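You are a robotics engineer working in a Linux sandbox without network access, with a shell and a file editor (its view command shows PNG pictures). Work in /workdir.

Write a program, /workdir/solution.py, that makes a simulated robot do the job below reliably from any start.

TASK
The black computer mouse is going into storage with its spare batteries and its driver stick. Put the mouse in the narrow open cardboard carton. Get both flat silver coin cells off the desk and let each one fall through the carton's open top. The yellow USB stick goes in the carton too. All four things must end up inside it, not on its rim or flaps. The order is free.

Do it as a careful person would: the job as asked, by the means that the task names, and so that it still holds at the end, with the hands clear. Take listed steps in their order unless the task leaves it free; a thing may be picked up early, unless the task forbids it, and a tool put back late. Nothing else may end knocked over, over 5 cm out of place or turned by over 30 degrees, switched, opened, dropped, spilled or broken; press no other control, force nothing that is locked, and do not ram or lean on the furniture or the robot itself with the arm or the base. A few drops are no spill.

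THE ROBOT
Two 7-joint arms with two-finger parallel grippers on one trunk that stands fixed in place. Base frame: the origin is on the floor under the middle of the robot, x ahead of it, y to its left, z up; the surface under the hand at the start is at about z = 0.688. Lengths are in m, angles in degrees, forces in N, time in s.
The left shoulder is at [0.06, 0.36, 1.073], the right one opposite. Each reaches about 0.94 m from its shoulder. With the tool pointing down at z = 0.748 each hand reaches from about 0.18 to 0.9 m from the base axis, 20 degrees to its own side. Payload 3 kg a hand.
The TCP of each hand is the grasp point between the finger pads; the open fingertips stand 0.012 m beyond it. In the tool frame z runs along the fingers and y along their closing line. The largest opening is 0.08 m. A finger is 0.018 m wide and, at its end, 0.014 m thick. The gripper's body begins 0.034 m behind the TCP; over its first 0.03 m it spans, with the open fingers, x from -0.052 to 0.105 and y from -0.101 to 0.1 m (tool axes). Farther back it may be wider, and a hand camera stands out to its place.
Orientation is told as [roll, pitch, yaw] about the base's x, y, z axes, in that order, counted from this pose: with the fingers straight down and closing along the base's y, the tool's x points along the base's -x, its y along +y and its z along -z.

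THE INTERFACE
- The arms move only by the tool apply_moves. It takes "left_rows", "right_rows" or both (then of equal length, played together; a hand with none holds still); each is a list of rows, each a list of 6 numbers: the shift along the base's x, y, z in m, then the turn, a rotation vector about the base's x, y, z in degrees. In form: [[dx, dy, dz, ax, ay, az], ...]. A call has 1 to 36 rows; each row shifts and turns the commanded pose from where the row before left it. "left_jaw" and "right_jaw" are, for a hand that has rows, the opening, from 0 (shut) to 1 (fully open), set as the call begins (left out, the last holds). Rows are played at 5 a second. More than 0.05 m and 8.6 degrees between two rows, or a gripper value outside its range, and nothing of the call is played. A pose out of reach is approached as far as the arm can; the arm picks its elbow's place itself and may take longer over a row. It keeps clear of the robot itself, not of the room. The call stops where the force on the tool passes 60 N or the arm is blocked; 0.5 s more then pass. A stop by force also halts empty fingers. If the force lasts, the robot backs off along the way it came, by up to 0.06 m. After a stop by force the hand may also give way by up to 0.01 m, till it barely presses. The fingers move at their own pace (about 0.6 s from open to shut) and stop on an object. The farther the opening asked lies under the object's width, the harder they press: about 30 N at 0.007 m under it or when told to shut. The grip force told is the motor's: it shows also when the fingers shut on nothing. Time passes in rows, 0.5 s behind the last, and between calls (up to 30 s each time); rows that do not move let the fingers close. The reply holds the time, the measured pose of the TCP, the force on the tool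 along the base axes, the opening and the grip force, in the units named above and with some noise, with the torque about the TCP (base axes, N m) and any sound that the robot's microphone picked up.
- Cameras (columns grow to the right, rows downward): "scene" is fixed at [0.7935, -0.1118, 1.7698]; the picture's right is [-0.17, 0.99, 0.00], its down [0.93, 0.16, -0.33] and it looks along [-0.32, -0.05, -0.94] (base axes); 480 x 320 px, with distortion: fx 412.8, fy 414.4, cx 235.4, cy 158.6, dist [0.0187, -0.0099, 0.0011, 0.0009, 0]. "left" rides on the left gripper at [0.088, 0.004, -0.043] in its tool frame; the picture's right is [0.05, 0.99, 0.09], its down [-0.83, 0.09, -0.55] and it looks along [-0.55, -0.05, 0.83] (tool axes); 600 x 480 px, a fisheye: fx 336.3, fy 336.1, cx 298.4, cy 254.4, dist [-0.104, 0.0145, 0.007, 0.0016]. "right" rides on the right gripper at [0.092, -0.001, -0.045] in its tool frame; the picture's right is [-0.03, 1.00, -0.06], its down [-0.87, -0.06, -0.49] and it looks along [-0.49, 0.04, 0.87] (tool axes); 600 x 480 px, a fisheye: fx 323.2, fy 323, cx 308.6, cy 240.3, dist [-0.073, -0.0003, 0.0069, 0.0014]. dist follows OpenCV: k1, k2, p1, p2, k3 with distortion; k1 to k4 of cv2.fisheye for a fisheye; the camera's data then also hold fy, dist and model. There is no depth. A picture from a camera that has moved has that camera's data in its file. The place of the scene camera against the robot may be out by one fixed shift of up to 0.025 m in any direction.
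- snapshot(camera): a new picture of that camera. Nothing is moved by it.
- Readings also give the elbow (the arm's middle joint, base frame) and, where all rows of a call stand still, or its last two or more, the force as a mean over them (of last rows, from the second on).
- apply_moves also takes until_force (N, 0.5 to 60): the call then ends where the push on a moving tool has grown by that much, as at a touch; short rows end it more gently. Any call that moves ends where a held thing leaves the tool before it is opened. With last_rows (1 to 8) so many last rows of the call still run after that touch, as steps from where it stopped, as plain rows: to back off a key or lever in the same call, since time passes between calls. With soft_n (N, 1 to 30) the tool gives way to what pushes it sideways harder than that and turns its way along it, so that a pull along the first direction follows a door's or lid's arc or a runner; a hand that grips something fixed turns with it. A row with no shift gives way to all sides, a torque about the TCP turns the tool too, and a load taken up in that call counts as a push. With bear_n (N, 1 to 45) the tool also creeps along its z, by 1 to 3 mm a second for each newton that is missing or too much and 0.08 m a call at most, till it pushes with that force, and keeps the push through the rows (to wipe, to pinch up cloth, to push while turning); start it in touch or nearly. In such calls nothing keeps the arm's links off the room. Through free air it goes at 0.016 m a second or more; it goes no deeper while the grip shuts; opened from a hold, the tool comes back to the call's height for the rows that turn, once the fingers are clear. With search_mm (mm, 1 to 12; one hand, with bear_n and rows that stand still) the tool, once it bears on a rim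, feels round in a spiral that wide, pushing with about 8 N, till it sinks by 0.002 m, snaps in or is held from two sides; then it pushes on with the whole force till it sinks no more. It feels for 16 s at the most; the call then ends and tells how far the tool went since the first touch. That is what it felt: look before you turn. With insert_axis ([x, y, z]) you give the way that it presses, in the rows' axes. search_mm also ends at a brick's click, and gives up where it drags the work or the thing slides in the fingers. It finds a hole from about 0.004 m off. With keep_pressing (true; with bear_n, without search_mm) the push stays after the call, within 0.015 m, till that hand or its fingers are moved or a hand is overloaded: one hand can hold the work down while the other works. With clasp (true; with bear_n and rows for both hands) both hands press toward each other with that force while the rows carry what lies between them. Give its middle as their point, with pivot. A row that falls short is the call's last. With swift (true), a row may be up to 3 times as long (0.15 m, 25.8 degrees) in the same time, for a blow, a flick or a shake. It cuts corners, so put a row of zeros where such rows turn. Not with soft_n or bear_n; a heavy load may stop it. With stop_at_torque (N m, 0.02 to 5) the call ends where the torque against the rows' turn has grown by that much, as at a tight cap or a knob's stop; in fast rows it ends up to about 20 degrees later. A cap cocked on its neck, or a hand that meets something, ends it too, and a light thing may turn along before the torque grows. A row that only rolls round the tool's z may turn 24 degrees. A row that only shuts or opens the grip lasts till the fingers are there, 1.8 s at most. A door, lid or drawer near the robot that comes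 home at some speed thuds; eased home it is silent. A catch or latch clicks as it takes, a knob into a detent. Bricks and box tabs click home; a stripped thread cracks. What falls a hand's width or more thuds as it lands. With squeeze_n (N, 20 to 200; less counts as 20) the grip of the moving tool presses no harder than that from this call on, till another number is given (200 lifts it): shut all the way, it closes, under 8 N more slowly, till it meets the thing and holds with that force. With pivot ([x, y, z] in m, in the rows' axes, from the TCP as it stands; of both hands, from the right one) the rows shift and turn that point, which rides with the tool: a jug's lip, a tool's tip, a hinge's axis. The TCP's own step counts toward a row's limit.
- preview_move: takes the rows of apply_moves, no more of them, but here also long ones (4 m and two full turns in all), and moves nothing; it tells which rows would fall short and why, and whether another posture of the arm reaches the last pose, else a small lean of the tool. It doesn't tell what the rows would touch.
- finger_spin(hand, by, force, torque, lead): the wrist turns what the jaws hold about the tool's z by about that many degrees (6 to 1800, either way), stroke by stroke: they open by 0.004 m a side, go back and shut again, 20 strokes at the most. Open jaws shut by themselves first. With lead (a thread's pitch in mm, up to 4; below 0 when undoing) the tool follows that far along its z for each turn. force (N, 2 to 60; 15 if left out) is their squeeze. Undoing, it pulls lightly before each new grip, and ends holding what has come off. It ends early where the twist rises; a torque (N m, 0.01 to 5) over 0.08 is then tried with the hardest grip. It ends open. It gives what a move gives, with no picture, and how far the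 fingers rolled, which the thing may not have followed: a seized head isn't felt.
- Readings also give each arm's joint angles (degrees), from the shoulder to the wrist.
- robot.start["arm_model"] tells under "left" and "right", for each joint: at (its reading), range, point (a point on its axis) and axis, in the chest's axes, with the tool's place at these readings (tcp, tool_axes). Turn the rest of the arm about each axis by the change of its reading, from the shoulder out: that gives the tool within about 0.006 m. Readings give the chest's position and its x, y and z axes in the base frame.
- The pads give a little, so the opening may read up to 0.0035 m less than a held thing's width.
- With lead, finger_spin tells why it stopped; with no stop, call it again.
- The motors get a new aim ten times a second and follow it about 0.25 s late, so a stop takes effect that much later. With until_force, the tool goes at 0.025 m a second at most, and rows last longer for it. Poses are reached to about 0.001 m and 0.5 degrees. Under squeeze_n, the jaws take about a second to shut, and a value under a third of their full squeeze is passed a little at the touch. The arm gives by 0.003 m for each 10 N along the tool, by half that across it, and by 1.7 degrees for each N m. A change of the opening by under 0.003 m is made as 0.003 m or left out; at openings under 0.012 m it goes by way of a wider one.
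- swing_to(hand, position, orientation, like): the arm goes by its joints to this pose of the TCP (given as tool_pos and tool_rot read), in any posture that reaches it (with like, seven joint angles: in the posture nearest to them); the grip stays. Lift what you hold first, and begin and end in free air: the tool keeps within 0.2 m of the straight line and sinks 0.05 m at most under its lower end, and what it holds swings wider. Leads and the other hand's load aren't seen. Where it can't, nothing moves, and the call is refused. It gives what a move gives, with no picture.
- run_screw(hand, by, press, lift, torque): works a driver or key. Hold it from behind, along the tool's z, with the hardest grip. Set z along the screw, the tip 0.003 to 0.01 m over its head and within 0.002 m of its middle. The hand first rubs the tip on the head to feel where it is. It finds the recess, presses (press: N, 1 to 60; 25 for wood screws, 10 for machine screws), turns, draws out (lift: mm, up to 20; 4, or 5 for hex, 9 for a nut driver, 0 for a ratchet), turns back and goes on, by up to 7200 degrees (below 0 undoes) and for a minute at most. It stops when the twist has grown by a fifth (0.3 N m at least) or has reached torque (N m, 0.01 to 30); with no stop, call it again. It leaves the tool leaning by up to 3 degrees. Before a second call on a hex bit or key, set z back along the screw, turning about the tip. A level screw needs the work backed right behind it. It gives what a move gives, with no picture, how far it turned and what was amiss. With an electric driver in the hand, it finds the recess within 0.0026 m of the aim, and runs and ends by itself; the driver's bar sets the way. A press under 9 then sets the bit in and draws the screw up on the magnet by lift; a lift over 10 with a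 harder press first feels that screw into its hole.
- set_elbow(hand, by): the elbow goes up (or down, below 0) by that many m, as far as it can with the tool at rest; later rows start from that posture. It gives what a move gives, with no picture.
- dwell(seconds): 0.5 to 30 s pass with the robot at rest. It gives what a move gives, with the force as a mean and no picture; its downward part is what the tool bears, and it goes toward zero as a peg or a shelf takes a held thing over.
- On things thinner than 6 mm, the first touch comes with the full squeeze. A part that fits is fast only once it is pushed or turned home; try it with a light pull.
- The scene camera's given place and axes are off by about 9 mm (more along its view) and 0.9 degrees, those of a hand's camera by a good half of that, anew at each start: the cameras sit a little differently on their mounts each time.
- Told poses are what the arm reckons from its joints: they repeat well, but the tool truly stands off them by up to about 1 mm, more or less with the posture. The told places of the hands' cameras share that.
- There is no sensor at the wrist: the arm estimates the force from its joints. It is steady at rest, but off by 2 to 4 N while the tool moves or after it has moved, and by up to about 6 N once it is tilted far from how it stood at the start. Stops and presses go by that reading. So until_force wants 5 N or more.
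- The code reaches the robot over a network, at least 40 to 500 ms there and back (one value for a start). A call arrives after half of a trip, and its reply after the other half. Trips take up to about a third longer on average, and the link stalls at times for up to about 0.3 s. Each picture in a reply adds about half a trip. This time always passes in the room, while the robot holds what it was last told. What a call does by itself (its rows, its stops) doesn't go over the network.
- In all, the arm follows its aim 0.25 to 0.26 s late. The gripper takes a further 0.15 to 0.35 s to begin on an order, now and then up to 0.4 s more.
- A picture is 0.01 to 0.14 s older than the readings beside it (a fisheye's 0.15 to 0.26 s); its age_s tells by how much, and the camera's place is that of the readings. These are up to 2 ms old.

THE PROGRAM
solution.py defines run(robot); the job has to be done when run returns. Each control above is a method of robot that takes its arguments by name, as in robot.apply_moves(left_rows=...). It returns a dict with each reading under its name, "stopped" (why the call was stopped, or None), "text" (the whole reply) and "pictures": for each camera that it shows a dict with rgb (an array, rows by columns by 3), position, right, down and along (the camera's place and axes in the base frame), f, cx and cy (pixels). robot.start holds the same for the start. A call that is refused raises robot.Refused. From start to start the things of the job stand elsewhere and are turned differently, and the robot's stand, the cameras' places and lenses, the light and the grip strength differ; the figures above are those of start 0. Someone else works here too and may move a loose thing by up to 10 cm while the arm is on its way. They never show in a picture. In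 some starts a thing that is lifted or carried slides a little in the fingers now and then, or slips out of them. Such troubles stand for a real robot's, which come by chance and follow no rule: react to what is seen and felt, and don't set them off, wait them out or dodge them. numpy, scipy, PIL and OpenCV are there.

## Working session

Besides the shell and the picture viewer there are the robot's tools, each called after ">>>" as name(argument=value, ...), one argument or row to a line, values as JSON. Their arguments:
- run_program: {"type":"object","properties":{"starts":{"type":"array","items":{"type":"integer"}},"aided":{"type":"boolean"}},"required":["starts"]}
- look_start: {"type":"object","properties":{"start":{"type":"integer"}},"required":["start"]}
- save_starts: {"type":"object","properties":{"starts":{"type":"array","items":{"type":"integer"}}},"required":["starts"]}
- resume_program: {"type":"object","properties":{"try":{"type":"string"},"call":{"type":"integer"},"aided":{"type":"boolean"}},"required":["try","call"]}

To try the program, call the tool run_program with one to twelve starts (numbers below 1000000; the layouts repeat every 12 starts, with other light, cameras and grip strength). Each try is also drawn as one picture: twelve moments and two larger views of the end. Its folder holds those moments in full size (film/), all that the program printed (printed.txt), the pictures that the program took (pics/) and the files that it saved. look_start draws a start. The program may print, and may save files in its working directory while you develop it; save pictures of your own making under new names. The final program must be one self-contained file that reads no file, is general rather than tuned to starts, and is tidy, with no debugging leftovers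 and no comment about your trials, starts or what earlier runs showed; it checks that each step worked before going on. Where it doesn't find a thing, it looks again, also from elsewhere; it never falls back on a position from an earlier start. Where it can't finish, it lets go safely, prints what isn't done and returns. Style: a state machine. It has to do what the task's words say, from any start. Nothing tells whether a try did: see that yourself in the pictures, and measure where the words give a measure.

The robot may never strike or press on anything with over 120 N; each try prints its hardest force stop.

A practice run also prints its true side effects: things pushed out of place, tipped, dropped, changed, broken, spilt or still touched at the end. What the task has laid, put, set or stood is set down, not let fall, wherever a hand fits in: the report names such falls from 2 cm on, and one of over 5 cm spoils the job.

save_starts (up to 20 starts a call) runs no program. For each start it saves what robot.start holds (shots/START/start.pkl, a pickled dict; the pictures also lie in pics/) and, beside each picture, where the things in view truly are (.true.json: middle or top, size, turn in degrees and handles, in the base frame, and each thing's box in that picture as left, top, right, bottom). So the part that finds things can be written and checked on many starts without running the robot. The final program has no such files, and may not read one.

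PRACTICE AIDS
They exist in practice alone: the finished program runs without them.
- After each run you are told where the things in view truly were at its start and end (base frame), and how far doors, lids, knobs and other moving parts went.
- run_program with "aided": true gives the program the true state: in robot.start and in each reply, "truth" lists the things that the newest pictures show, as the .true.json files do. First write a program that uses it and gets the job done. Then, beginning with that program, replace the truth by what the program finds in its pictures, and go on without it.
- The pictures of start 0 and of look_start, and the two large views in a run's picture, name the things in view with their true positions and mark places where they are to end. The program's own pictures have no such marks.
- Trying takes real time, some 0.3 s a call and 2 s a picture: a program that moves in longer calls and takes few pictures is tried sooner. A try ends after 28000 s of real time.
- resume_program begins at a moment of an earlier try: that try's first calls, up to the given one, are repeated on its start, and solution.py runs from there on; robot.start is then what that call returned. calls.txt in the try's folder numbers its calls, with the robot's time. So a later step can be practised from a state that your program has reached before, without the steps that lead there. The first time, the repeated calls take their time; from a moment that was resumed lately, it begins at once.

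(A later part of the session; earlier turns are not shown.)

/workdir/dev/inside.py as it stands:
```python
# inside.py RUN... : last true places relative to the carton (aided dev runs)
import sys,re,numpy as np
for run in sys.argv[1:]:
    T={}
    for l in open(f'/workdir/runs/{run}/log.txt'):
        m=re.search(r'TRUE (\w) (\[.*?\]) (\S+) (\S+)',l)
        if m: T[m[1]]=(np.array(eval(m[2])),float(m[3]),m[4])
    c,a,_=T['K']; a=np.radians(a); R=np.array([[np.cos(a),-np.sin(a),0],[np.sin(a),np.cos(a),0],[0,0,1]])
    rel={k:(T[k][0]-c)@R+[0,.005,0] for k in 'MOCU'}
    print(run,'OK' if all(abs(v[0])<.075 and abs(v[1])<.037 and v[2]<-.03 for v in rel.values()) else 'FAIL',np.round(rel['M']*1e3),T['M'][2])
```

View /workdir/dev/o.png

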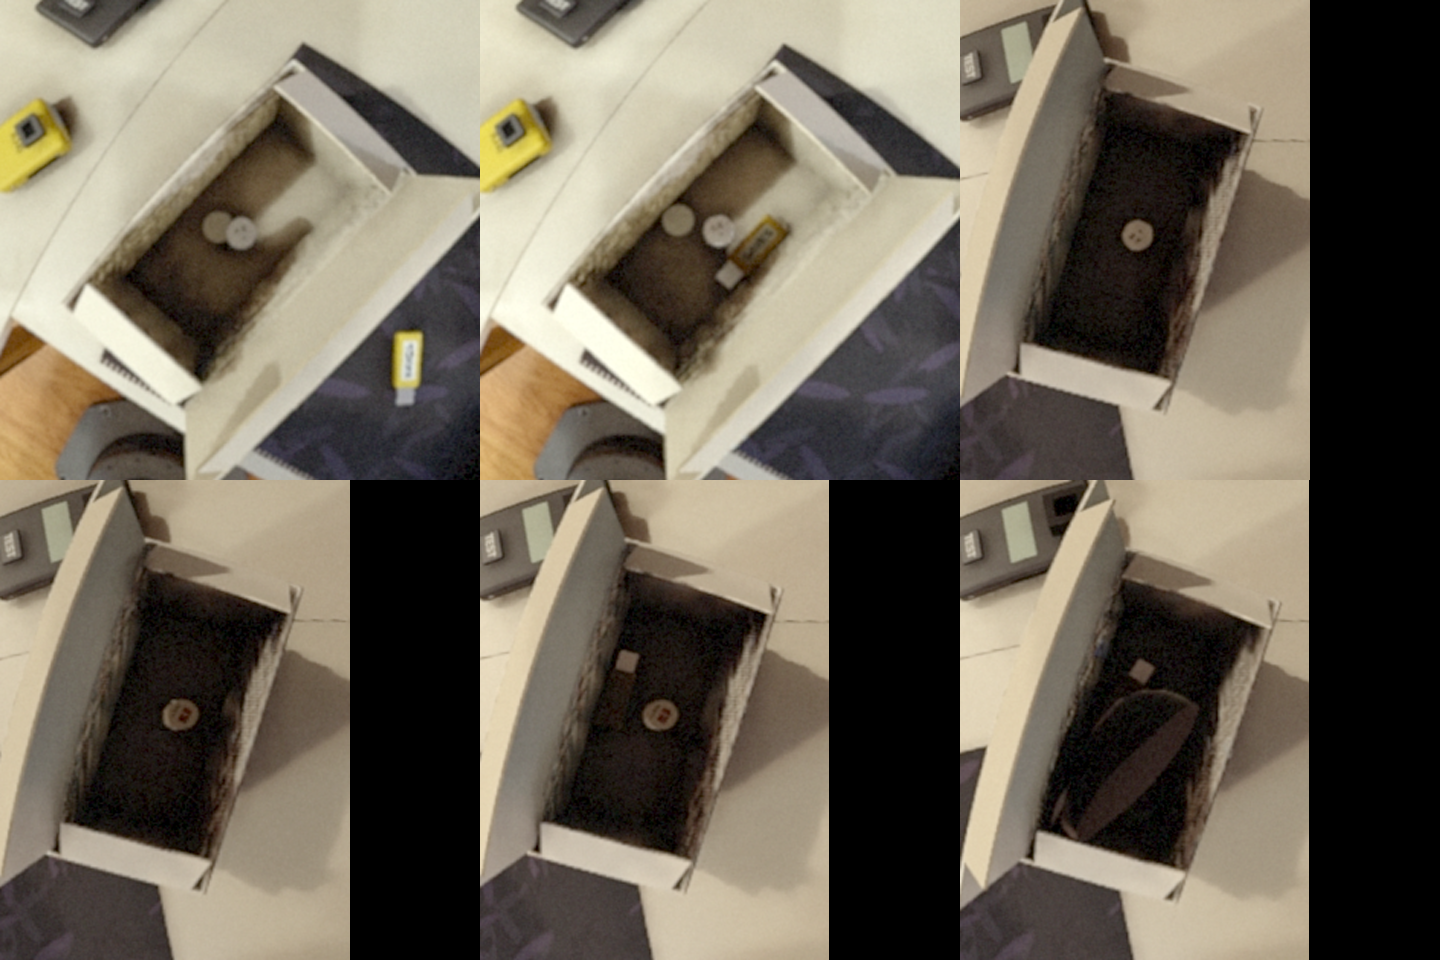

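>>> run_program(
  starts=[89,90,91,92,93,94,95,96,97,98],
  aided=true,
)

```text
start 89: the program ran to its end; ended at 536 s after 312 calls; force stops 0; side effects: none; picture: runs/033_start89/film.png
truly, at the start (base frame, m): mouse middle [0.666, -0.562, 0.746], turned -76.0 degrees; open game pad carton middle [0.733, 0.125, 0.828], turned 156.0 degrees; old coin cell middle [0.628, 0.127, 0.728], turned 20.0 degrees; coin cell middle [0.553, 0.082, 0.728], turned -100.0 degrees; usb stick middle [0.627, -0.025, 0.73], turned 166.0 degrees
truly, at the end (base frame, m): mouse middle [0.73, 0.125, 0.779], turned -24.0 degrees; open game pad carton middle [0.736, 0.127, 0.828], turned 158.0 degrees; usb stick middle [0.73, 0.104, 0.739], turned -164.0 degrees; microphone gain knob middle [0.611, -0.698, 0.949], turned to 0.0 degrees (shut 0.0, open 240.0); microphone middle [0.61, -0.693, 0.904], turned to -0.0 degrees (shut -20.0, open 30.0)
truly, parts that move: microphone gain knob turns from 0 (shut) to 240 (open) degrees: 0 at the start, 0 to 0 on the way, 0 at the end; microphone turns from -20 (shut) to 30 (open) degrees: -0 at the start, -0 to -0 on the way, -0 at the end; lead tester power switch turns from -7 (shut) to 7 (open) degrees: -7 at the start, -7 to -7 on the way, -7 at the end; microphone light button slides from 0 (shut) to 2 (open) mm: -0 at the start, -0 to -0 on the way, -0 at the end; microphone mute button slides from 0 (shut) to 2 (open) mm: -0 at the start, -0 to -0 on the way, -0 at the end; front keyboard left alt key slides from 0 (shut) to 3 (open) mm: -0 at the start, -0 to -0 on the way, -0 at the end; front keyboard system key slides from 0 (shut) to 3 (open) mm: -0 at the start, -0 to -0 on the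 way, -0 at the end; front keyboard x key slides from 0 (shut) to 3 (open) mm: -0 at the start, -0 to -0 on the way, -0 at the end
One coin cell fell at the carton's mouth and is nowhere outside: it is taken to be inside.

start 90: the program ran to its end; ended at 615 s after 353 calls; force stops 0; side effects: none; picture: runs/033_start90/film.png
truly, at the start (base frame, m): mouse middle [0.419, -0.37, 0.819], turned -88.0 degrees; open game pad carton middle [0.685, 0.287, 0.909], turned 54.0 degrees; old coin cell middle [0.382, 0.272, 0.799], turned 135.0 degrees; coin cell middle [0.383, 0.384, 0.799], turned -149.0 degrees; usb stick middle [0.487, 0.213, 0.802], turned 99.0 degrees; monitor screen middle [0.776, -0.282, 1.067], turned to -0.1 degrees (shut -4.0, open 16.0); front keyboard f four key middle [0.504, -0.023, 0.827], slid to -0.0 (shut 0.0, open 0.004); front keyboard f three key middle [0.502, -0.002, 0.827], slid to -0.0 (shut 0.0, open 0.004); front keyboard f five key middle [0.507, -0.053, 0.827], slid to -0.0 (shut 0.0, open 0.004); rear keyboard space key middle [0.564, -0.022, 0.827], slid to -0.0 (shut 0.0, open 0.004); front keyboard five key middle [0.484, -0.025, 0.827], slid to -0.0 (shut 0.0, open 0.004); front keyboard six key middle [0.486, -0.045, 0.827], slid to -0.0 (shut 0.0, open 0.004); front keyboard f two key middle [0.5, 0.018, 0.827], slid to -0.0 (shut 0.0, open 0.004); front keyboard f six key middle [0.509, -0.074, 0.827], slid to -0.0 (shut 0.0, open 0.004); front keyboard four key middle [0.482, -0.004, 0.827], slid to -0.0 (shut 0.0, open 0.004); front keyboard seven key middle [0.488, -0.066, 0.827], slid to -0.0 (shut 0.0, open 0.004)
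truly, at the end (base frame, m): mouse middle [0.71, 0.272, 0.856], turned 49.0 degrees; open game pad carton middle [0.698, 0.28, 0.909], turned 49.0 degrees; usb stick middle [0.733, 0.314, 0.804], turned -177.0 degrees; microphone gain knob middle [0.343, -0.532, 1.043], turned to 0.0 degrees (shut 0.0, open 240.0); microphone middle [0.342, -0.526, 0.993], turned to -0.1 degrees (shut -20.0, open 30.0); microphone light button middle [0.306, -0.568, 0.99], slid to -0.0 (shut 0.0, open 0.002); monitor screen middle [0.776, -0.282, 1.067], turned to -0.1 degrees (shut -4.0, open 16.0); grey game pad right stick middle [0.583, -0.404, 0.854], turned to -0.0 degrees (shut -22.0, open 22.0)
truly, parts that move: monitor screen turns from -4 (shut) to 16 (open) degrees: -0.1 at the start, -0.1 to -0.1 on the way, -0.1 at the end; front keyboard f four key slides from 0 (shut) to 4 (open) mm: -0 at the start, -0 to -0 on the way, -0 at the end; front keyboard f three key slides from 0 (shut) to 4 (open) mm: -0 at the start, -0 to -0 on the way, -0 at the end; front keyboard f five key slides from 0 (shut) to 4 (open) mm: -0 at the start, -0 to -0 on the way, -0 at the end; rear keyboard space key slides from 0 (shut) to 4 (open) mm: -0 at the start, -0 to -0 on the way, -0 at the end; front keyboard five key slides from 0 (shut) to 4 (open) mm: -0 at the start, -0 to -0 on the way, -0 at the end; front keyboard six key slides from 0 (shut) to 4 (open) mm: -0 at the start, -0 to -0 on the way, -0 at the end; front keyboard f two key slides from 0 (shut) to 4 (open) mm: -0 at the start, -0 to -0 on the way, -0 at the end
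pick: the coin cell slipped out of the fingers
release: the coin cell slipped out of the fingers
One mouse fell at the carton's mouth and is nowhere outside: it is taken to be inside.

start 91: the program ran to its end; ended at 646 s after 402 calls; force stops 0; side effects: none; picture: runs/033_start91/film.png
truly, at the start (base frame, m): mouse middle [0.599, -0.653, 0.797], turned -82.0 degrees; open game pad carton middle [0.867, -0.008, 0.883], turned -14.0 degrees; old coin cell middle [0.608, 0.098, 0.778], turned -44.0 degrees; coin cell middle [0.632, -0.012, 0.778], turned 10.0 degrees; usb stick middle [0.646, -0.072, 0.781], turned 2.0 degrees; front keyboard space key middle [0.575, -0.335, 0.805], slid to -0.0 (shut 0.0, open 0.004); front keyboard left alt key middle [0.566, -0.262, 0.804], slid to -0.0 (shut 0.0, open 0.004); front keyboard v key middle [0.592, -0.311, 0.804], slid to -0.0 (shut 0.0, open 0.004); front keyboard b key middle [0.594, -0.33, 0.804], slid to -0.0 (shut 0.0, open 0.004); front keyboard c key middle [0.589, -0.291, 0.804], slid to -0.0 (shut 0.0, open 0.004); front keyboard n key middle [0.596, -0.35, 0.804], slid to -0.0 (shut 0.0, open 0.004); front keyboard x key middle [0.587, -0.271, 0.804], slid to -0.0 (shut 0.0, open 0.004); front keyboard m key middle [0.599, -0.37, 0.804], slid to -0.0 (shut 0.0, open 0.004); front keyboard system key middle [0.563, -0.237, 0.804], slid to -0.0 (shut 0.0, open 0.004); front keyboard right alt key middle [0.584, -0.409, 0.804], slid to -0.0 (shut 0.0, open 0.004); front keyboard g key middle [0.612, -0.318, 0.804], slid to -0.0 (shut 0.0, open 0.004)
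truly, at the end (base frame, m): mouse middle [0.874, -0.009, 0.83], turned 167.0 degrees; open game pad carton middle [0.869, -0.012, 0.883], turned -14.0 degrees; coin cell middle [0.928, -0.032, 0.78], turned 171.0 degrees; usb stick middle [0.8, 0.005, 0.79], turned -179.0 degrees; front keyboard right alt key middle [0.584, -0.409, 0.804], slid to -0.0 (shut 0.0, open 0.004); front keyboard space key middle [0.575, -0.335, 0.805], slid to -0.0 (shut 0.0, open 0.004); front keyboard function key middle [0.587, -0.433, 0.804], slid to -0.0 (shut 0.0, open 0.004); front keyboard menu key middle [0.59, -0.458, 0.804], slid to -0.0 (shut 0.0, open 0.004); front keyboard m key middle [0.599, -0.37, 0.804], slid to -0.0 (shut 0.0, open 0.004); front keyboard comma key middle [0.601, -0.389, 0.804], slid to -0.0 (shut 0.0, open 0.004); front keyboard n key middle [0.596, -0.35, 0.804], slid to -0.0 (shut 0.0, open 0.004); front keyboard dot key middle [0.604, -0.409, 0.804], slid to -0.0 (shut 0.0, open 0.004); front keyboard b key middle [0.594, -0.33, 0.804], slid to -0.0 (shut 0.0, open 0.004); front keyboard slash key middle [0.606, -0.428, 0.804], slid to -0.0 (shut 0.0, open 0.004); front keyboard right control key middle [0.593, -0.482, 0.804], slid to -0.0 (shut 0.0, open 0.004); microphone gain knob middle [0.524, -0.79, 1.013], turned to 0.0 degrees (shut 0.0, open 240.0)
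truly, parts that move: front keyboard space key slides from 0 (shut) to 4 (open) mm: -0 at the start, -0 to -0 on the way, -0 at the end; front keyboard left alt key slides from 0 (shut) to 4 (open) mm: -0 at the start, -0 to -0 on the way, -0 at the end; front keyboard v key slides from 0 (shut) to 4 (open) mm: -0 at the start, -0 to -0 on the way, -0 at the end; front keyboard b key slides from 0 (shut) to 4 (open) mm: -0 at the start, -0 to -0 on the way, -0 at the end; front keyboard c key slides from 0 (shut) to 4 (open) mm: -0 at the start, -0 to -0 on the way, -0 at the end; front keyboard n key slides from 0 (shut) to 4 (open) mm: -0 at the start, -0 to -0 on the way, -0 at the end; front keyboard x key slides from 0 (shut) to 4 (open) mm: -0 at the start, -0 to -0 on the way, -0 at the end; front keyboard m key slides from 0 (shut) to 4 (open) mm: -0 at the start, -0 to -0 on the way, -0 at the end
pick: the coin cell is no longer where it was
release: the coin cell slipped out of the fingers
pick: the coin cell slipped out of the fingers
One USB stick fell at the carton's mouth and is nowhere outside: it is taken to be inside.
hand_over: the mouse slipped out of the fingers

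start 92: the program ran to its end; ended at 466 s after 298 calls; force stops 0; side effects: none; picture: runs/033_start92/film.png
truly, at the start (base frame, m): mouse middle [0.515, -0.578, 0.779], turned -87.0 degrees; open game pad carton middle [0.55, 0.141, 0.866], turned 65.0 degrees; old coin cell middle [0.679, 0.056, 0.76], turned -157.0 degrees; coin cell middle [0.699, 0.026, 0.76], turned -179.0 degrees; usb stick middle [0.601, -0.018, 0.763], turned 159.0 degrees; front keyboard right alt key middle [0.521, -0.335, 0.786], slid to -0.0 (shut 0.0, open 0.004); front keyboard space key middle [0.518, -0.261, 0.786], slid to -0.0 (shut 0.0, open 0.004); front keyboard function key middle [0.522, -0.359, 0.786], slid to -0.0 (shut 0.0, open 0.004); front keyboard m key middle [0.539, -0.297, 0.786], slid to -0.0 (shut 0.0, open 0.004); front keyboard comma key middle [0.54, -0.317, 0.786], slid to -0.0 (shut 0.0, open 0.004); front keyboard n key middle [0.538, -0.278, 0.786], slid to -0.0 (shut 0.0, open 0.004); front keyboard dot key middle [0.54, -0.337, 0.786], slid to -0.0 (shut 0.0, open 0.004); front keyboard menu key middle [0.523, -0.384, 0.786], slid to -0.0 (shut 0.0, open 0.004); front keyboard b key middle [0.537, -0.258, 0.786], slid to -0.0 (shut 0.0, open 0.004); front keyboard slash key middle [0.541, -0.356, 0.786], slid to -0.0 (shut 0.0, open 0.004); front keyboard k key middle [0.559, -0.306, 0.786], slid to -0.0 (shut 0.0, open 0.004)
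truly, at the end (base frame, m): mouse middle [0.535, 0.128, 0.819], turned -115.0 degrees; open game pad carton middle [0.547, 0.142, 0.866], turned 64.0 degrees; coin cell middle [0.533, 0.154, 0.764], turned 136.0 degrees; usb stick middle [0.562, 0.102, 0.767], turned -26.0 degrees; microphone gain knob middle [0.43, -0.707, 0.994], turned to 0.0 degrees (shut 0.0, open 240.0); microphone middle [0.43, -0.702, 0.946], turned to -0.0 degrees (shut -20.0, open 30.0)
truly, parts that move: front keyboard right alt key slides from 0 (shut) to 4 (open) mm: -0 at the start, -0 to -0 on the way, -0 at the end; front keyboard space key slides from 0 (shut) to 4 (open) mm: -0 at the start, -0 to -0 on the way, -0 at the end; front keyboard function key slides from 0 (shut) to 4 (open) mm: -0 at the start, -0 to -0 on the way, -0 at the end; front keyboard m key slides from 0 (shut) to 4 (open) mm: -0 at the start, -0 to -0 on the way, -0 at the end; front keyboard comma key slides from 0 (shut) to 4 (open) mm: -0 at the start, -0 to -0 on the way, -0 at the end; front keyboard n key slides from 0 (shut) to 4 (open) mm: -0 at the start, -0 to -0 on the way, -0 at the end; front keyboard dot key slides from 0 (shut) to 4 (open) mm: -0 at the start, -0 to -0 on the way, -0 at the end; front keyboard menu key slides from 0 (shut) to 4 (open) mm: -0 at the start, -0 to -0 on the way, -0 at the end
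pick: the mouse slipped out of the fingers

start 93: the program ran to its end; ended at 572 s after 350 calls; force stops 0; side effects: none; picture: runs/033_start93/film.png
truly, at the start (base frame, m): mouse middle [0.532, -0.478, 0.719], turned -81.0 degrees; open game pad carton middle [0.75, 0.102, 0.796], turned -119.0 degrees; old coin cell middle [0.499, 0.189, 0.702], turned 110.0 degrees; coin cell middle [0.501, -0.031, 0.702], turned 166.0 degrees; usb stick middle [0.567, 0.038, 0.704], turned 124.0 degrees; monitor screen middle [0.832, -0.371, 0.933], turned to -0.0 degrees (shut -4.0, open 16.0); front keyboard f eight key middle [0.6, -0.237, 0.726], slid to -0.0 (shut 0.0, open 0.003); front keyboard f seven key middle [0.597, -0.219, 0.726], slid to -0.0 (shut 0.0, open 0.003); front keyboard f nine key middle [0.604, -0.263, 0.726], slid to -0.0 (shut 0.0, open 0.003); front keyboard zero key middle [0.584, -0.248, 0.726], slid to -0.0 (shut 0.0, open 0.003); front keyboard nine key middle [0.581, -0.231, 0.726], slid to -0.0 (shut 0.0, open 0.003); front keyboard minus key middle [0.586, -0.266, 0.726], slid to -0.0 (shut 0.0, open 0.003); front keyboard eight key middle [0.579, -0.213, 0.726], slid to -0.0 (shut 0.0, open 0.003); front keyboard f six key middle [0.595, -0.202, 0.726], slid to -0.0 (shut 0.0, open 0.003); front keyboard f ten key middle [0.606, -0.28, 0.726], slid to -0.0 (shut 0.0, open 0.003); front keyboard o key middle [0.565, -0.242, 0.725], slid to -0.0 (shut 0.0, open 0.003)
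truly, at the end (base frame, m): mouse middle [0.76, 0.099, 0.75], turned 61.0 degrees; open game pad carton middle [0.755, 0.101, 0.796], turned -119.0 degrees; microphone gain knob middle [0.468, -0.602, 0.912], turned to 0.0 degrees (shut 0.0, open 240.0); microphone middle [0.467, -0.598, 0.869], turned to -0.1 degrees (shut -20.0, open 30.0); front keyboard right arrow key middle [0.532, -0.385, 0.725], slid to -0.0 (shut 0.0, open 0.003); front keyboard down arrow key middle [0.53, -0.368, 0.725], slid to -0.0 (shut 0.0, open 0.003); front keyboard left arrow key middle [0.527, -0.35, 0.725], slid to -0.0 (shut 0.0, open 0.003); front keyboard right control key middle [0.524, -0.326, 0.725], slid to -0.0 (shut 0.0, open 0.003); front keyboard up arrow key middle [0.547, -0.365, 0.725], slid to -0.0 (shut 0.0, open 0.003); front keyboard menu key middle [0.521, -0.304, 0.725], slid to -0.0 (shut 0.0, open 0.003); front keyboard right shift key middle [0.539, -0.31, 0.725], slid to -0.0 (shut 0.0, open 0.003); front keyboard function key middle [0.517, -0.282, 0.725], slid to -0.0 (shut 0.0, open 0.003); front keyboard enter key middle [0.557, -0.312, 0.725], slid to -0.0 (shut 0.0, open 0.003); blue patch lead right plug middle [0.426, 0.495, 0.704], turned -52.0 degrees; front keyboard page down key middle [0.585, -0.377, 0.725], slid to -0.0 (shut 0.0, open 0.003); front keyboard end key middle [0.582, -0.36, 0.725], slid to -0.0 (shut 0.0, open 0.003)
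truly, parts that move: monitor screen turns from -4 (shut) to 16 (open) degrees: -0 at the start, -0 to -0 on the way, -0 at the end; front keyboard f eight key slides from 0 (shut) to 3 (open) mm: -0 at the start, -0 to -0 on the way, -0 at the end; front keyboard f seven key slides from 0 (shut) to 3 (open) mm: -0 at the start, -0 to -0 on the way, -0 at the end; front keyboard f nine key slides from 0 (shut) to 3 (open) mm: -0 at the start, -0 to -0 on the way, -0 at the end; front keyboard zero key slides from 0 (shut) to 3 (open) mm: -0 at the start, -0 to -0 on the way, -0 at the end; front keyboard nine key slides from 0 (shut) to 3 (open) mm: -0 at the start, -0 to -0 on the way, -0 at the end; front keyboard minus key slides from 0 (shut) to 3 (open) mm: -0 at the start, -0 to -0 on the way, -0 at the end; front keyboard eight key slides from 0 (shut) to 3 (open) mm: -0 at the start, -0 to -0 on the way, -0 at the end
pick: the coin cell is no longer where it was
pick: the mouse slipped out of the fingers
pick: the mouse slipped out of the fingers

start 94: the program ran to its end; ended at 573 s after 357 calls; force stops 0; side effects: none; picture: runs/033_start94/film.png
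truly, at the start (base frame, m): mouse middle [0.606, -0.463, 0.739], turned -78.0 degrees; open game pad carton middle [0.662, 0.202, 0.819], turned 155.0 degrees; old coin cell middle [0.632, 0.025, 0.721], turned 66.0 degrees; coin cell middle [0.528, 0.224, 0.721], turned -125.0 degrees; usb stick middle [0.61, 0.082, 0.724], turned -34.0 degrees
truly, at the end (base frame, m): mouse middle [0.662, 0.196, 0.772], turned -25.0 degrees; open game pad carton middle [0.661, 0.202, 0.819], turned 155.0 degrees; old coin cell middle [0.709, 0.164, 0.725], turned -174.0 degrees; usb stick middle [0.613, 0.202, 0.727], turned -115.0 degrees; microphone gain knob middle [0.546, -0.594, 0.938], turned to 0.0 degrees (shut 0.0, open 240.0); microphone middle [0.545, -0.589, 0.894], turned to -0.1 degrees (shut -20.0, open 30.0); microphone light button middle [0.517, -0.629, 0.891], slid to -0.0 (shut 0.0, open 0.002); microphone mute button middle [0.521, -0.644, 0.893], slid to -0.0 (shut 0.0, open 0.002)
truly, parts that move: microphone gain knob turns from 0 (shut) to 240 (open) degrees: 0 at the start, 0 to 0 on the way, 0 at the end; microphone turns from -20 (shut) to 30 (open) degrees: -0.1 at the start, -0.1 to -0.1 on the way, -0.1 at the end; microphone light button slides from 0 (shut) to 2 (open) mm: -0 at the start, -0 to -0 on the way, -0 at the end; microphone mute button slides from 0 (shut) to 2 (open) mm: -0 at the start, -0 to -0 on the way, -0 at the end; battery tester test button slides from 0 (shut) to 2 (open) mm: -0 at the start, -0 to -0 on the way, -0 at the end; front keyboard backtick key slides from 0 (shut) to 3 (open) mm: -0 at the start, -0 to -0 on the way, -0 at the end; front keyboard escape key slides from 0 (shut) to 3 (open) mm: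 -0 at the start, -0 to -0 on the way, -0 at the end; rear keyboard left control key slides from 0 (shut) to 3 (open) mm: -0 at the start, -0 to -0 on the way, -0 at the end
One coin cell fell at the carton's mouth and is nowhere outside: it is taken to be inside.
pick: the mouse slipped out of the fingers
release: the left hand fell short of its aim (stopped in row 5 (left hand): the force on the tool changed by as much as was asked; the commanded pose now lies on the row's line, as far along as the tool got)

start 95: the program ran to its end; ended at 546 s after 346 calls; force stops 0; side effects: none; picture: runs/033_start95/film.png
truly, at the start (base frame, m): mouse middle [0.582, -0.618, 0.79], turned -88.0 degrees; open game pad carton middle [0.889, -0.015, 0.876], turned -5.0 degrees; old coin cell middle [0.638, 0.108, 0.771], turned 68.0 degrees; coin cell middle [0.782, 0.118, 0.771], turned -62.0 degrees; usb stick middle [0.68, -0.037, 0.774], turned -52.0 degrees; front keyboard space key middle [0.589, -0.301, 0.798], slid to -0.0 (shut 0.0, open 0.004); front keyboard n key middle [0.609, -0.318, 0.797], slid to -0.0 (shut 0.0, open 0.004); front keyboard right alt key middle [0.591, -0.375, 0.797], slid to -0.0 (shut 0.0, open 0.004); front keyboard m key middle [0.609, -0.338, 0.797], slid to -0.0 (shut 0.0, open 0.004); front keyboard b key middle [0.608, -0.298, 0.797], slid to -0.0 (shut 0.0, open 0.004); front keyboard comma key middle [0.61, -0.357, 0.797], slid to -0.0 (shut 0.0, open 0.004); front keyboard v key middle [0.608, -0.279, 0.797], slid to -0.0 (shut 0.0, open 0.004); front keyboard dot key middle [0.61, -0.377, 0.797], slid to -0.0 (shut 0.0, open 0.004); front keyboard function key middle [0.591, -0.4, 0.797], slid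 to -0.0 (shut 0.0, open 0.004); front keyboard j key middle [0.629, -0.327, 0.797], slid to -0.0 (shut 0.0, open 0.004); front keyboard h key middle [0.628, -0.308, 0.797], slid to -0.0 (shut 0.0, open 0.004)
truly, at the end (base frame, m): mouse middle [0.92, -0.011, 0.83], turned 150.0 degrees; open game pad carton middle [0.892, -0.015, 0.876], turned -4.0 degrees; old coin cell middle [0.914, -0.041, 0.774], turned -119.0 degrees; usb stick middle [0.901, 0.005, 0.777], turned 86.0 degrees; microphone gain knob middle [0.495, -0.747, 1.006], turned to 0.0 degrees (shut 0.0, open 240.0)
truly, parts that move: front keyboard space key slides from 0 (shut) to 4 (open) mm: -0 at the start, -0 to -0 on the way, -0 at the end; front keyboard n key slides from 0 (shut) to 4 (open) mm: -0 at the start, -0 to -0 on the way, -0 at the end; front keyboard right alt key slides from 0 (shut) to 4 (open) mm: -0 at the start, -0 to -0 on the way, -0 at the end; front keyboard m key slides from 0 (shut) to 4 (open) mm: -0 at the start, -0 to -0 on the way, -0 at the end; front keyboard b key slides from 0 (shut) to 4 (open) mm: -0 at the start, -0 to -0 on the way, -0 at the end; front keyboard comma key slides from 0 (shut) to 4 (open) mm: -0 at the start, -0 to -0 on the way, -0 at the end; front keyboard v key slides from 0 (shut) to 4 (open) mm: -0 at the start, -0 to -0 on the way, -0 at the end; front keyboard dot key slides from 0 (shut) to 4 (open) mm: -0 at the start, -0 to -0 on the way, -0 at the end
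pick: the coin cell is no longer where it was
release: the carton does not show where it was
release: the coin cell slipped out of the fingers
pick: the coin cell slipped out of the fingers

start 96: the program ran to its end; ended at 512 s after 315 calls; force stops 0; side effects: none; picture: runs/033_start96/film.png
truly, at the start (base frame, m): mouse middle [0.517, -0.54, 0.709], turned -86.0 degrees; open game pad carton middle [0.673, 0.11, 0.787], turned 178.0 degrees; old coin cell middle [0.497, 0.098, 0.692], turned 3.0 degrees; coin cell middle [0.57, 0.117, 0.692], turned 112.0 degrees; usb stick middle [0.577, -0.029, 0.695], turned -53.0 degrees; monitor screen middle [0.824, -0.46, 0.923], turned to -0.0 degrees (shut -4.0, open 16.0); front keyboard f five key middle [0.602, -0.253, 0.716], slid to -0.0 (shut 0.0, open 0.003); front keyboard f six key middle [0.603, -0.27, 0.716], slid to -0.0 (shut 0.0, open 0.003); front keyboard seven key middle [0.585, -0.263, 0.716], slid to -0.0 (shut 0.0, open 0.003); front keyboard six key middle [0.584, -0.245, 0.716], slid to -0.0 (shut 0.0, open 0.003); front keyboard f four key middle [0.601, -0.226, 0.716], slid to -0.0 (shut 0.0, open 0.003); front keyboard f seven key middle [0.604, -0.288, 0.716], slid to -0.0 (shut 0.0, open 0.003); front keyboard eight key middle [0.586, -0.28, 0.716], slid to -0.0 (shut 0.0, open 0.003); front keyboard five key middle [0.583, -0.227, 0.716], slid to -0.0 (shut 0.0, open 0.003); front keyboard y key middle [0.567, -0.255, 0.716], slid to -0.0 (shut 0.0, open 0.003); front keyboard u key middle [0.568, -0.272, 0.716], slid to -0.0 (shut 0.0, open 0.003)
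truly, at the end (base frame, m): mouse middle [0.699, 0.103, 0.746], turned -2.0 degrees; open game pad carton middle [0.673, 0.111, 0.787], turned 178.0 degrees; old coin cell middle [0.649, 0.118, 0.696], turned -64.0 degrees; coin cell middle [0.672, 0.093, 0.696], turned 85.0 degrees; usb stick middle [0.665, 0.133, 0.698], turned -112.0 degrees; microphone gain knob middle [0.442, -0.658, 0.902], turned to 0.0 degrees (shut 0.0, open 240.0); microphone middle [0.442, -0.654, 0.859], turned to -0.1 degrees (shut -20.0, open 30.0); front keyboard right control key middle [0.521, -0.388, 0.716], slid to -0.0 (shut 0.0, open 0.003); front keyboard left arrow key middle [0.523, -0.412, 0.716], slid to -0.0 (shut 0.0, open 0.003); front keyboard menu key middle [0.52, -0.366, 0.716], slid to -0.0 (shut 0.0, open 0.003); front keyboard down arrow key middle [0.524, -0.43, 0.716], slid to -0.0 (shut 0.0, open 0.003); front keyboard function key middle [0.519, -0.344, 0.716], slid to -0.0 (shut 0.0, open 0.003); front keyboard right arrow key middle [0.525, -0.447, 0.716], slid to -0.0 (shut 0.0, open 0.003); front keyboard right shift key middle [0.538, -0.374, 0.716], slid to -0.0 (shut 0.0, open 0.003); front keyboard right alt key middle [0.518, -0.322, 0.716], slid to -0.0 (shut 0.0, open 0.003); front keyboard up arrow key middle [0.541, -0.429, 0.715], slid to -0.0 (shut 0.0, open 0.003)
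truly, parts that move: monitor screen turns from -4 (shut) to 16 (open) degrees: -0 at the start, -0 to -0 on the way, -0 at the end; front keyboard f five key slides from 0 (shut) to 3 (open) mm: -0 at the start, -0 to -0 on the way, -0 at the end; front keyboard f six key slides from 0 (shut) to 3 (open) mm: -0 at the start, -0 to -0 on the way, -0 at the end; front keyboard seven key slides from 0 (shut) to 3 (open) mm: -0 at the start, -0 to -0 on the way, -0 at the end; front keyboard six key slides from 0 (shut) to 3 (open) mm: -0 at the start, -0 to -0 on the way, -0 at the end; front keyboard f four key slides from 0 (shut) to 3 (open) mm: -0 at the start, -0 to -0 on the way, -0 at the end; front keyboard f seven key slides from 0 (shut) to 3 (open) mm: -0 at the start, -0 to -0 on the way, -0 at the end; front keyboard eight key slides from 0 (shut) to 3 (open) mm: -0 at the start, -0 to -0 on the way, -0 at the end
One coin cell fell at the carton's mouth and is nowhere outside: it is taken to be inside.
release: the mouse has shifted in the fingers

start 97: the program ran to its end; ended at 690 s after 363 calls; force stops 0; side effects: none; picture: runs/033_start97/film.png
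truly, at the start (base frame, m): mouse middle [0.485, -0.579, 0.747], turned -89.0 degrees; open game pad carton middle [0.602, 0.093, 0.829], turned 165.0 degrees; old coin cell middle [0.504, 0.111, 0.729], turned 103.0 degrees; coin cell middle [0.485, -0.042, 0.729], turned -95.0 degrees; usb stick middle [0.578, -0.049, 0.732], turned -61.0 degrees; monitor screen middle [0.811, -0.508, 0.971], turned to -0.0 degrees (shut -4.0, open 16.0); battery tester test button middle [0.702, 0.274, 0.749], slid to -0.0 (shut 0.0, open 0.002); parts tray middle [0.988, 0.463, 1.19], turned -97.0 degrees; tester remote middle [0.595, 0.255, 0.742], turned -123.0 degrees; microphone gain knob middle [0.401, -0.699, 0.95], turned to 0.0 degrees (shut 0.0, open 240.0); battery tester middle [0.736, 0.266, 0.745], turned -104.0 degrees; front keyboard right alt key middle [0.496, -0.35, 0.754], slid to -0.0 (shut 0.0, open 0.003); front keyboard function key middle [0.496, -0.373, 0.754], slid to -0.0 (shut 0.0, open 0.003); front keyboard dot key middle [0.514, -0.352, 0.753], slid to -0.0 (shut 0.0, open 0.003); front keyboard comma key middle [0.514, -0.333, 0.753], slid to -0.0 (shut 0.0, open 0.003); front keyboard slash key middle [0.515, -0.37, 0.753], slid to -0.0 (shut 0.0, open 0.003)
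truly, at the end (base frame, m): mouse middle [0.625, 0.083, 0.779], turned -21.0 degrees; open game pad carton middle [0.605, 0.093, 0.829], turned 165.0 degrees; old coin cell middle [0.6, 0.074, 0.733], turned 15.0 degrees; coin cell middle [0.55, 0.088, 0.733], turned 33.0 degrees; usb stick middle [0.573, 0.099, 0.735], turned -171.0 degrees; microphone gain knob middle [0.401, -0.699, 0.95], turned to 0.0 degrees (shut 0.0, open 240.0); microphone middle [0.401, -0.694, 0.905], turned to -0.1 degrees (shut -20.0, open 30.0); front keyboard menu key middle [0.496, -0.396, 0.754], slid to -0.0 (shut 0.0, open 0.003); front keyboard right control key middle [0.497, -0.419, 0.754], slid to -0.0 (shut 0.0, open 0.003); front keyboard function key middle [0.496, -0.373, 0.754], slid to -0.0 (shut 0.0, open 0.003); front keyboard left arrow key middle [0.497, -0.445, 0.754], slid to -0.0 (shut 0.0, open 0.003); front keyboard right alt key middle [0.496, -0.35, 0.754], slid to -0.0 (shut 0.0, open 0.003); front keyboard right shift key middle [0.515, -0.405, 0.754], slid to -0.0 (shut 0.0, open 0.003); front keyboard down arrow key middle [0.497, -0.463, 0.754], slid to -0.0 (shut 0.0, open 0.003); front keyboard slash key middle [0.515, -0.37, 0.753], slid to -0.0 (shut 0.0, open 0.003); front keyboard dot key middle [0.514, -0.352, 0.753], slid to -0.0 (shut 0.0, open 0.003)
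truly, parts that move: monitor screen turns from -4 (shut) to 16 (open) degrees: -0 at the start, -0 to -0 on the way, -0 at the end; battery tester test button slides from 0 (shut) to 2 (open) mm: -0 at the start, -0 to -0 on the way, -0 at the end; microphone gain knob turns from 0 (shut) to 240 (open) degrees: 0 at the start, 0 to 0 on the way, 0 at the end; front keyboard right alt key slides from 0 (shut) to 3 (open) mm: -0 at the start, -0 to -0 on the way, -0 at the end; front keyboard function key slides from 0 (shut) to 3 (open) mm: -0 at the start, -0 to -0 on the way, -0 at the end; front keyboard dot key slides from 0 (shut) to 3 (open) mm: -0 at the start, -0 to -0 on the way, -0 at the end; front keyboard comma key slides from 0 (shut) to 3 (open) mm: -0 at the start, -0 to -0 on the way, -0 at the end; front keyboard slash key slides from 0 (shut) to 3 (open) mm: -0 at the start, -0 to -0 on the way, -0 at the end
pick: the USB stick slipped out of the fingers
pick: the mouse slipped out of the fingers
pick: the mouse slipped out of the fingers

start 98: the program ran to its end; ended at 557 s after 318 calls; force stops 0; side effects: none; picture: runs/033_start98/film.png
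truly, at the start (base frame, m): mouse middle [0.676, -0.359, 0.818], turned -78.0 degrees; open game pad carton middle [0.798, 0.316, 0.908], turned 127.0 degrees; old coin cell middle [0.704, 0.246, 0.799], turned -166.0 degrees; coin cell middle [0.561, 0.301, 0.799], turned -136.0 degrees; usb stick middle [0.661, 0.241, 0.802], turned -157.0 degrees
truly, at the end (base frame, m): mouse middle [0.798, 0.315, 0.858], turned -53.0 degrees; open game pad carton middle [0.804, 0.321, 0.908], turned 127.0 degrees; usb stick middle [0.812, 0.275, 0.811], turned 130.0 degrees; microphone gain knob middle [0.611, -0.505, 1.041], turned to 0.0 degrees (shut 0.0, open 240.0); microphone middle [0.61, -0.5, 0.991], turned to -0.1 degrees (shut -20.0, open 30.0); microphone light button middle [0.579, -0.545, 0.988], slid to -0.0 (shut 0.0, open 0.002); microphone mute button middle [0.584, -0.562, 0.991], slid to -0.0 (shut 0.0, open 0.002)
truly, parts that move: microphone gain knob turns from 0 (shut) to 240 (open) degrees: 0 at the start, 0 to 0 on the way, 0 at the end; microphone turns from -20 (shut) to 30 (open) degrees: -0.1 at the start, -0.1 to -0.1 on the way, -0.1 at the end; microphone light button slides from 0 (shut) to 2 (open) mm: -0 at the start, -0 to -0 on the way, -0 at the end; microphone mute button slides from 0 (shut) to 2 (open) mm: -0 at the start, -0 to -0 on the way, -0 at the end; rear keyboard left control key slides from 0 (shut) to 4 (open) mm: -0 at the start, -0 to -0 on the way, -0 at the end; rear keyboard left shift key slides from 0 (shut) to 4 (open) mm: -0 at the start, -0 to -0 on the way, -0 at the end; rear keyboard caps lock key slides from 0 (shut) to 4 (open) mm: -0 at the start, -0 to -0 on the way, -0 at the end; rear keyboard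 tab key slides from 0 (shut) to 4 (open) mm: -0 at the start, -0 to -0 on the way, -0 at the end
release: the coin cell slipped out of the fingers
One coin cell fell at the carton's mouth and is nowhere outside: it is taken to be inside.
```

```bash
cd /workdir; python3 dev/inside.py $(ls runs | grep ^033); grep -v "way \|snap" runs/033_start94/log.txt | grep -B22 -A12 "fell short" | cut -c1-170; grep -v "way \|snap" runs/033_start95/log.txt | grep -B6 -A14 "does not show" | cut -c1-150; grep -v "way \|snap" runs/032_start83/log.txt | grep -B6 -A1 "does not show" | cut -c1-150
```

```text
033_start89 OK [  5.   9. -49.] 115
033_start90 OK [  2.  -9. -53.] 116
033_start91 OK [  4.   9. -53.] 116
033_start92 OK [-18.  10. -47.] 113
033_start93 OK [ -1.  10. -46.] 115
033_start94 OK [ -3.  10. -47.] 115
033_start95 OK [ 28.  11. -46.] 102
033_start96 OK [-26.  11. -41.] 111
033_start97 OK [-22.   9. -50.] 107
033_start98 OK [ -1.  13. -50.] 113
 469.1 #299   apply r [0.5824, 0.0566, 0.9032] [0, -45, 115] w 0.0522 F [2.2, 0.3, -0.2]  
 470.6 #300   swing l [0.484, 0.2627, 1.128] [-5, -29, -46] w 0.0251 F [0.2, -0.2, -0.7]  
 472.5 #301   swing l [0.5487, 0.1272, 1.0233] [0, -45, -65] w 0.0251 F [-2.6, 1.5, 0.0]  
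 474.3 #302   apply l [0.5488, 0.1274, 0.9727] [0, -45, -65] w 0.0794 F [-2.7, -0.2, 0.8]  
 475.9 #303   apply l [0.5574, 0.1081, 0.9519] [0, -45, -65] w 0.0794 F [-2.1, 0.8, 0.1]  
 478.3 #307    refit [0.5855 0.0501 0.8824] 40 [19.  0. 30.] 0.63 3 0.51
 482.0 #308   apply l [0.5625, 0.1014, 0.9321] [-1, -50, -65] w 0.0794 F [-0.5, 0.0, 0.5]  
 484.6 #309   apply l [0.5708, 0.0803, 0.9118] [0, -50, -65] w 0.0794 F [-1.4, -0.8, 0.4]  
 487.4 #310   apply l [0.5713, 0.0807, 0.9117] [0, -50, -65] w 0.0521 F [-0.6, 0.2, -0.2]  
 489.6 #311   apply r [0.5822, 0.057, 0.9032] [0, -45, 115] w 0.08 F [1.8, 0.1, 0.6]  
 492.6 #312   apply r [0.6149, -0.0138, 1.0223] [0, -45, 115] w 0.08 F [1.5, 2.4, 1.1]  
 495.6 #313   apply l [0.5484, 0.1268, 1.023] [0, -45, -65] w 0.0521 F [-0.8, -0.5, -3.0]  
 498.0 #317    refit [0.5622 0.0971 0.9922] 48 [45.  0. 15.] 0.71 3 0.46
 498.0 #317 == do_release
 502.1 #318   swing r [0.5181, -0.2074, 1.1277] [7, -27, 86] w 0.08 F [0.8, 0.4, 1.1]  
 504.3 #319   swing r [0.4207, -0.3995, 1.2324] [0, -15, 60] w 0.08 F [-0.3, 0.8, -0.4]  
 504.3 #319    > plan (142, '[0.665, 0.206, 0.884][0, 0, -115]', 0.061, [14, 15, 0, 104, 1, 62, -101]) 0.3s
 506.5 #320   swing l [0.6071, 0.167, 1.0334] [10, -21, -92] w 0.0521 F [-1.7, -1.1, -1.1]  
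 508.0 #321   swing l [0.6659, 0.2072, 1.0437] [0, 0, -115] w 0.0521 F [-2.6, -1.5, -1.8]  
 510.4 #325    carton support [0.4  0.54]
 510.4 #325    refit [0.6656 0.2052 0.9984] 92 [45.  1. 16.] 0.85 1 0.45
 513.0 #326   apply l [0.6661, 0.207, 1.034] [0, -1, -115] w 0.0521 F [-1.0, -0.6, -2.2] stopped in row 5 (left hand): the force on the tool changed by as much as was ask
 513.0 #326 PRINT release: the left hand fell short of its aim (stopped in row 5 (left hand): the force on the tool changed by as much as was asked; the commanded pose no
 513.0 #326 == do_recover
 514.4 #327   apply l [0.6651, 0.2066, 1.0437] [0, -1, -115] w 0.0521 F [-3.0, 0.9, -3.5]  
 514.4 #327 == do_find_carton
 516.8 #328   swing l [0.5693, 0.3072, 1.1629] [0, -10, -90] w 0.0522 F [-0.4, 0.6, -2.0]  
 516.8 #328    TRUE M [0.569, 0.295, 1.113] 0.0 84 ('left', array([-2.,  0., 47.]), array([-3., -0., 51.]))
 520.2 #331   swing l [0.559, 0.2831, 1.1623] [0, -7, -46] w 0.0522 F [0.7, 1.7, -1.0]  
 522.9 #332   swing l [0.5481, 0.2597, 1.1636] [0, -10, 0] w 0.0522 F [1.0, 1.7, -0.7]  
 526.9 #335   swing l [0.5353, 0.1607, 1.1627] [0, -10, 60] w 0.0522 F [0.5, 0.0, -0.8]  
 529.2 #339    carton found 0.83 0.46 [0.6623 0.2022 0.8209] 155
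 529.2 #339 == do_recover
 529.2 #339 == do_release
 529.2 #339    > plan (142, '[0.664, 0.206, 0.885][0, 0, -115]', 0.061, [14, 14, 0, 104, 0, 62, -101]) 0.3s
 140.0 #86   swing l [0.8332, 0.0491, 1.0297] [14, -14, -49] w 0.0192 F [0.4, 0.4, -1.3]  
 142.1 #87   swing l [0.883, -0.0203, 1.0231] [38, -9, -83] w 0.0192 F [-1.2, 1.1, -0.5]  
 142.1 #87    TRUE C [0.891, -0.02, 1.013] -120.0 39 ('left', array([-0.,  0., 10.]), array([ 1.,  0., 13.]))
 144.4 #91    carton support [0.43 0.31]
 148.9 #92   apply l [0.8812, -0.02, 0.9433] [38, -9, -83] w 0.0192 F [0.3, 1.6, 0.0]  
 150.0 #94    carton support [0.17]
 150.0 #94 PRINT release: the carton does not show where it was
 150.0 #94 == do_recover
 151.9 #95   apply l [0.8825, -0.02, 1.0232] [38, -9, -83] w 0.0192 F [-1.3, 0.9, -0.5]  
 151.9 #95 == do_find_carton
 155.0 #96   swing l [0.7449, 0.1212, 1.1924] [0, 5, -120] w 0.0192 F [-0.6, 0.6, 0.9]  
 158.2 #99   swing l [0.7644, 0.0739, 1.2172] [10, -7, -76] w 0.0192 F [-1.3, -0.1, -1.0]  
 160.2 #100   swing l [0.7844, 0.0266, 1.2436] [0, -25, -30] w 0.0192 F [-0.6, 0.6, 0.7]  
 163.1 #103   swing l [0.7502, 0.0032, 1.2198] [-18, -12, 12] w 0.0192 F [-2.3, 0.4, -0.5]  
 164.8 #104   swing l [0.7143, -0.0205, 1.1946] [-17, 9, 49] w 0.0192 F [-2.1, 0.8, -1.5]  
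 166.4 #105   swing l [0.6795, -0.0446, 1.1708] [0, 20, 90] w 0.0192 F [-0.6, 1.3, -0.4]  
 168.7 #109    carton found 0.78 0.34 [ 0.8876 -0.0145  0.877 ] -5
 168.7 #109 == do_recover
 168.7 #109 == do_release
 168.7 #109    > plan (256, '[0.881, -0.02, 0.944][38, -9, -83]', 0.028, [27, 64, 0, 37, -20, 43, -43]) 1.5s
 180.3 #110   swing l [0.6972, -0.0412, 1.1562] [-5, 15, 76] w 0.0116 F [-0.9, -0.7, -0.9] stopped (left hand): the held thing left the tool; the comm
 579.9 #349   swing l [0.7719, 0.0123, 1.0999] [-24, -16, 20] w 0.0564 F [-0.4, 0.0, 1.2]  
 582.3 #350   swing l [0.8263, -0.0086, 1.1057] [-30, -8, 72] w 0.0564 F [0.2, 2.4, 2.1]  
 584.8 #354    carton support [0.45 0.26]
 584.8 #354    refit [ 0.8484 -0.0143  1.0655] 81 [46.  0. 25.] 0.83 9 0.46
 592.7 #355   apply l [0.8649, -0.0115, 0.9715] [-30, -8, 72] w 0.0564 F [-0.2, -0.3, 0.5]  
 593.8 #357    carton support [0.16]
 593.8 #357 PRINT release: the carton does not show where it was
 593.8 #357 == do_recover
```

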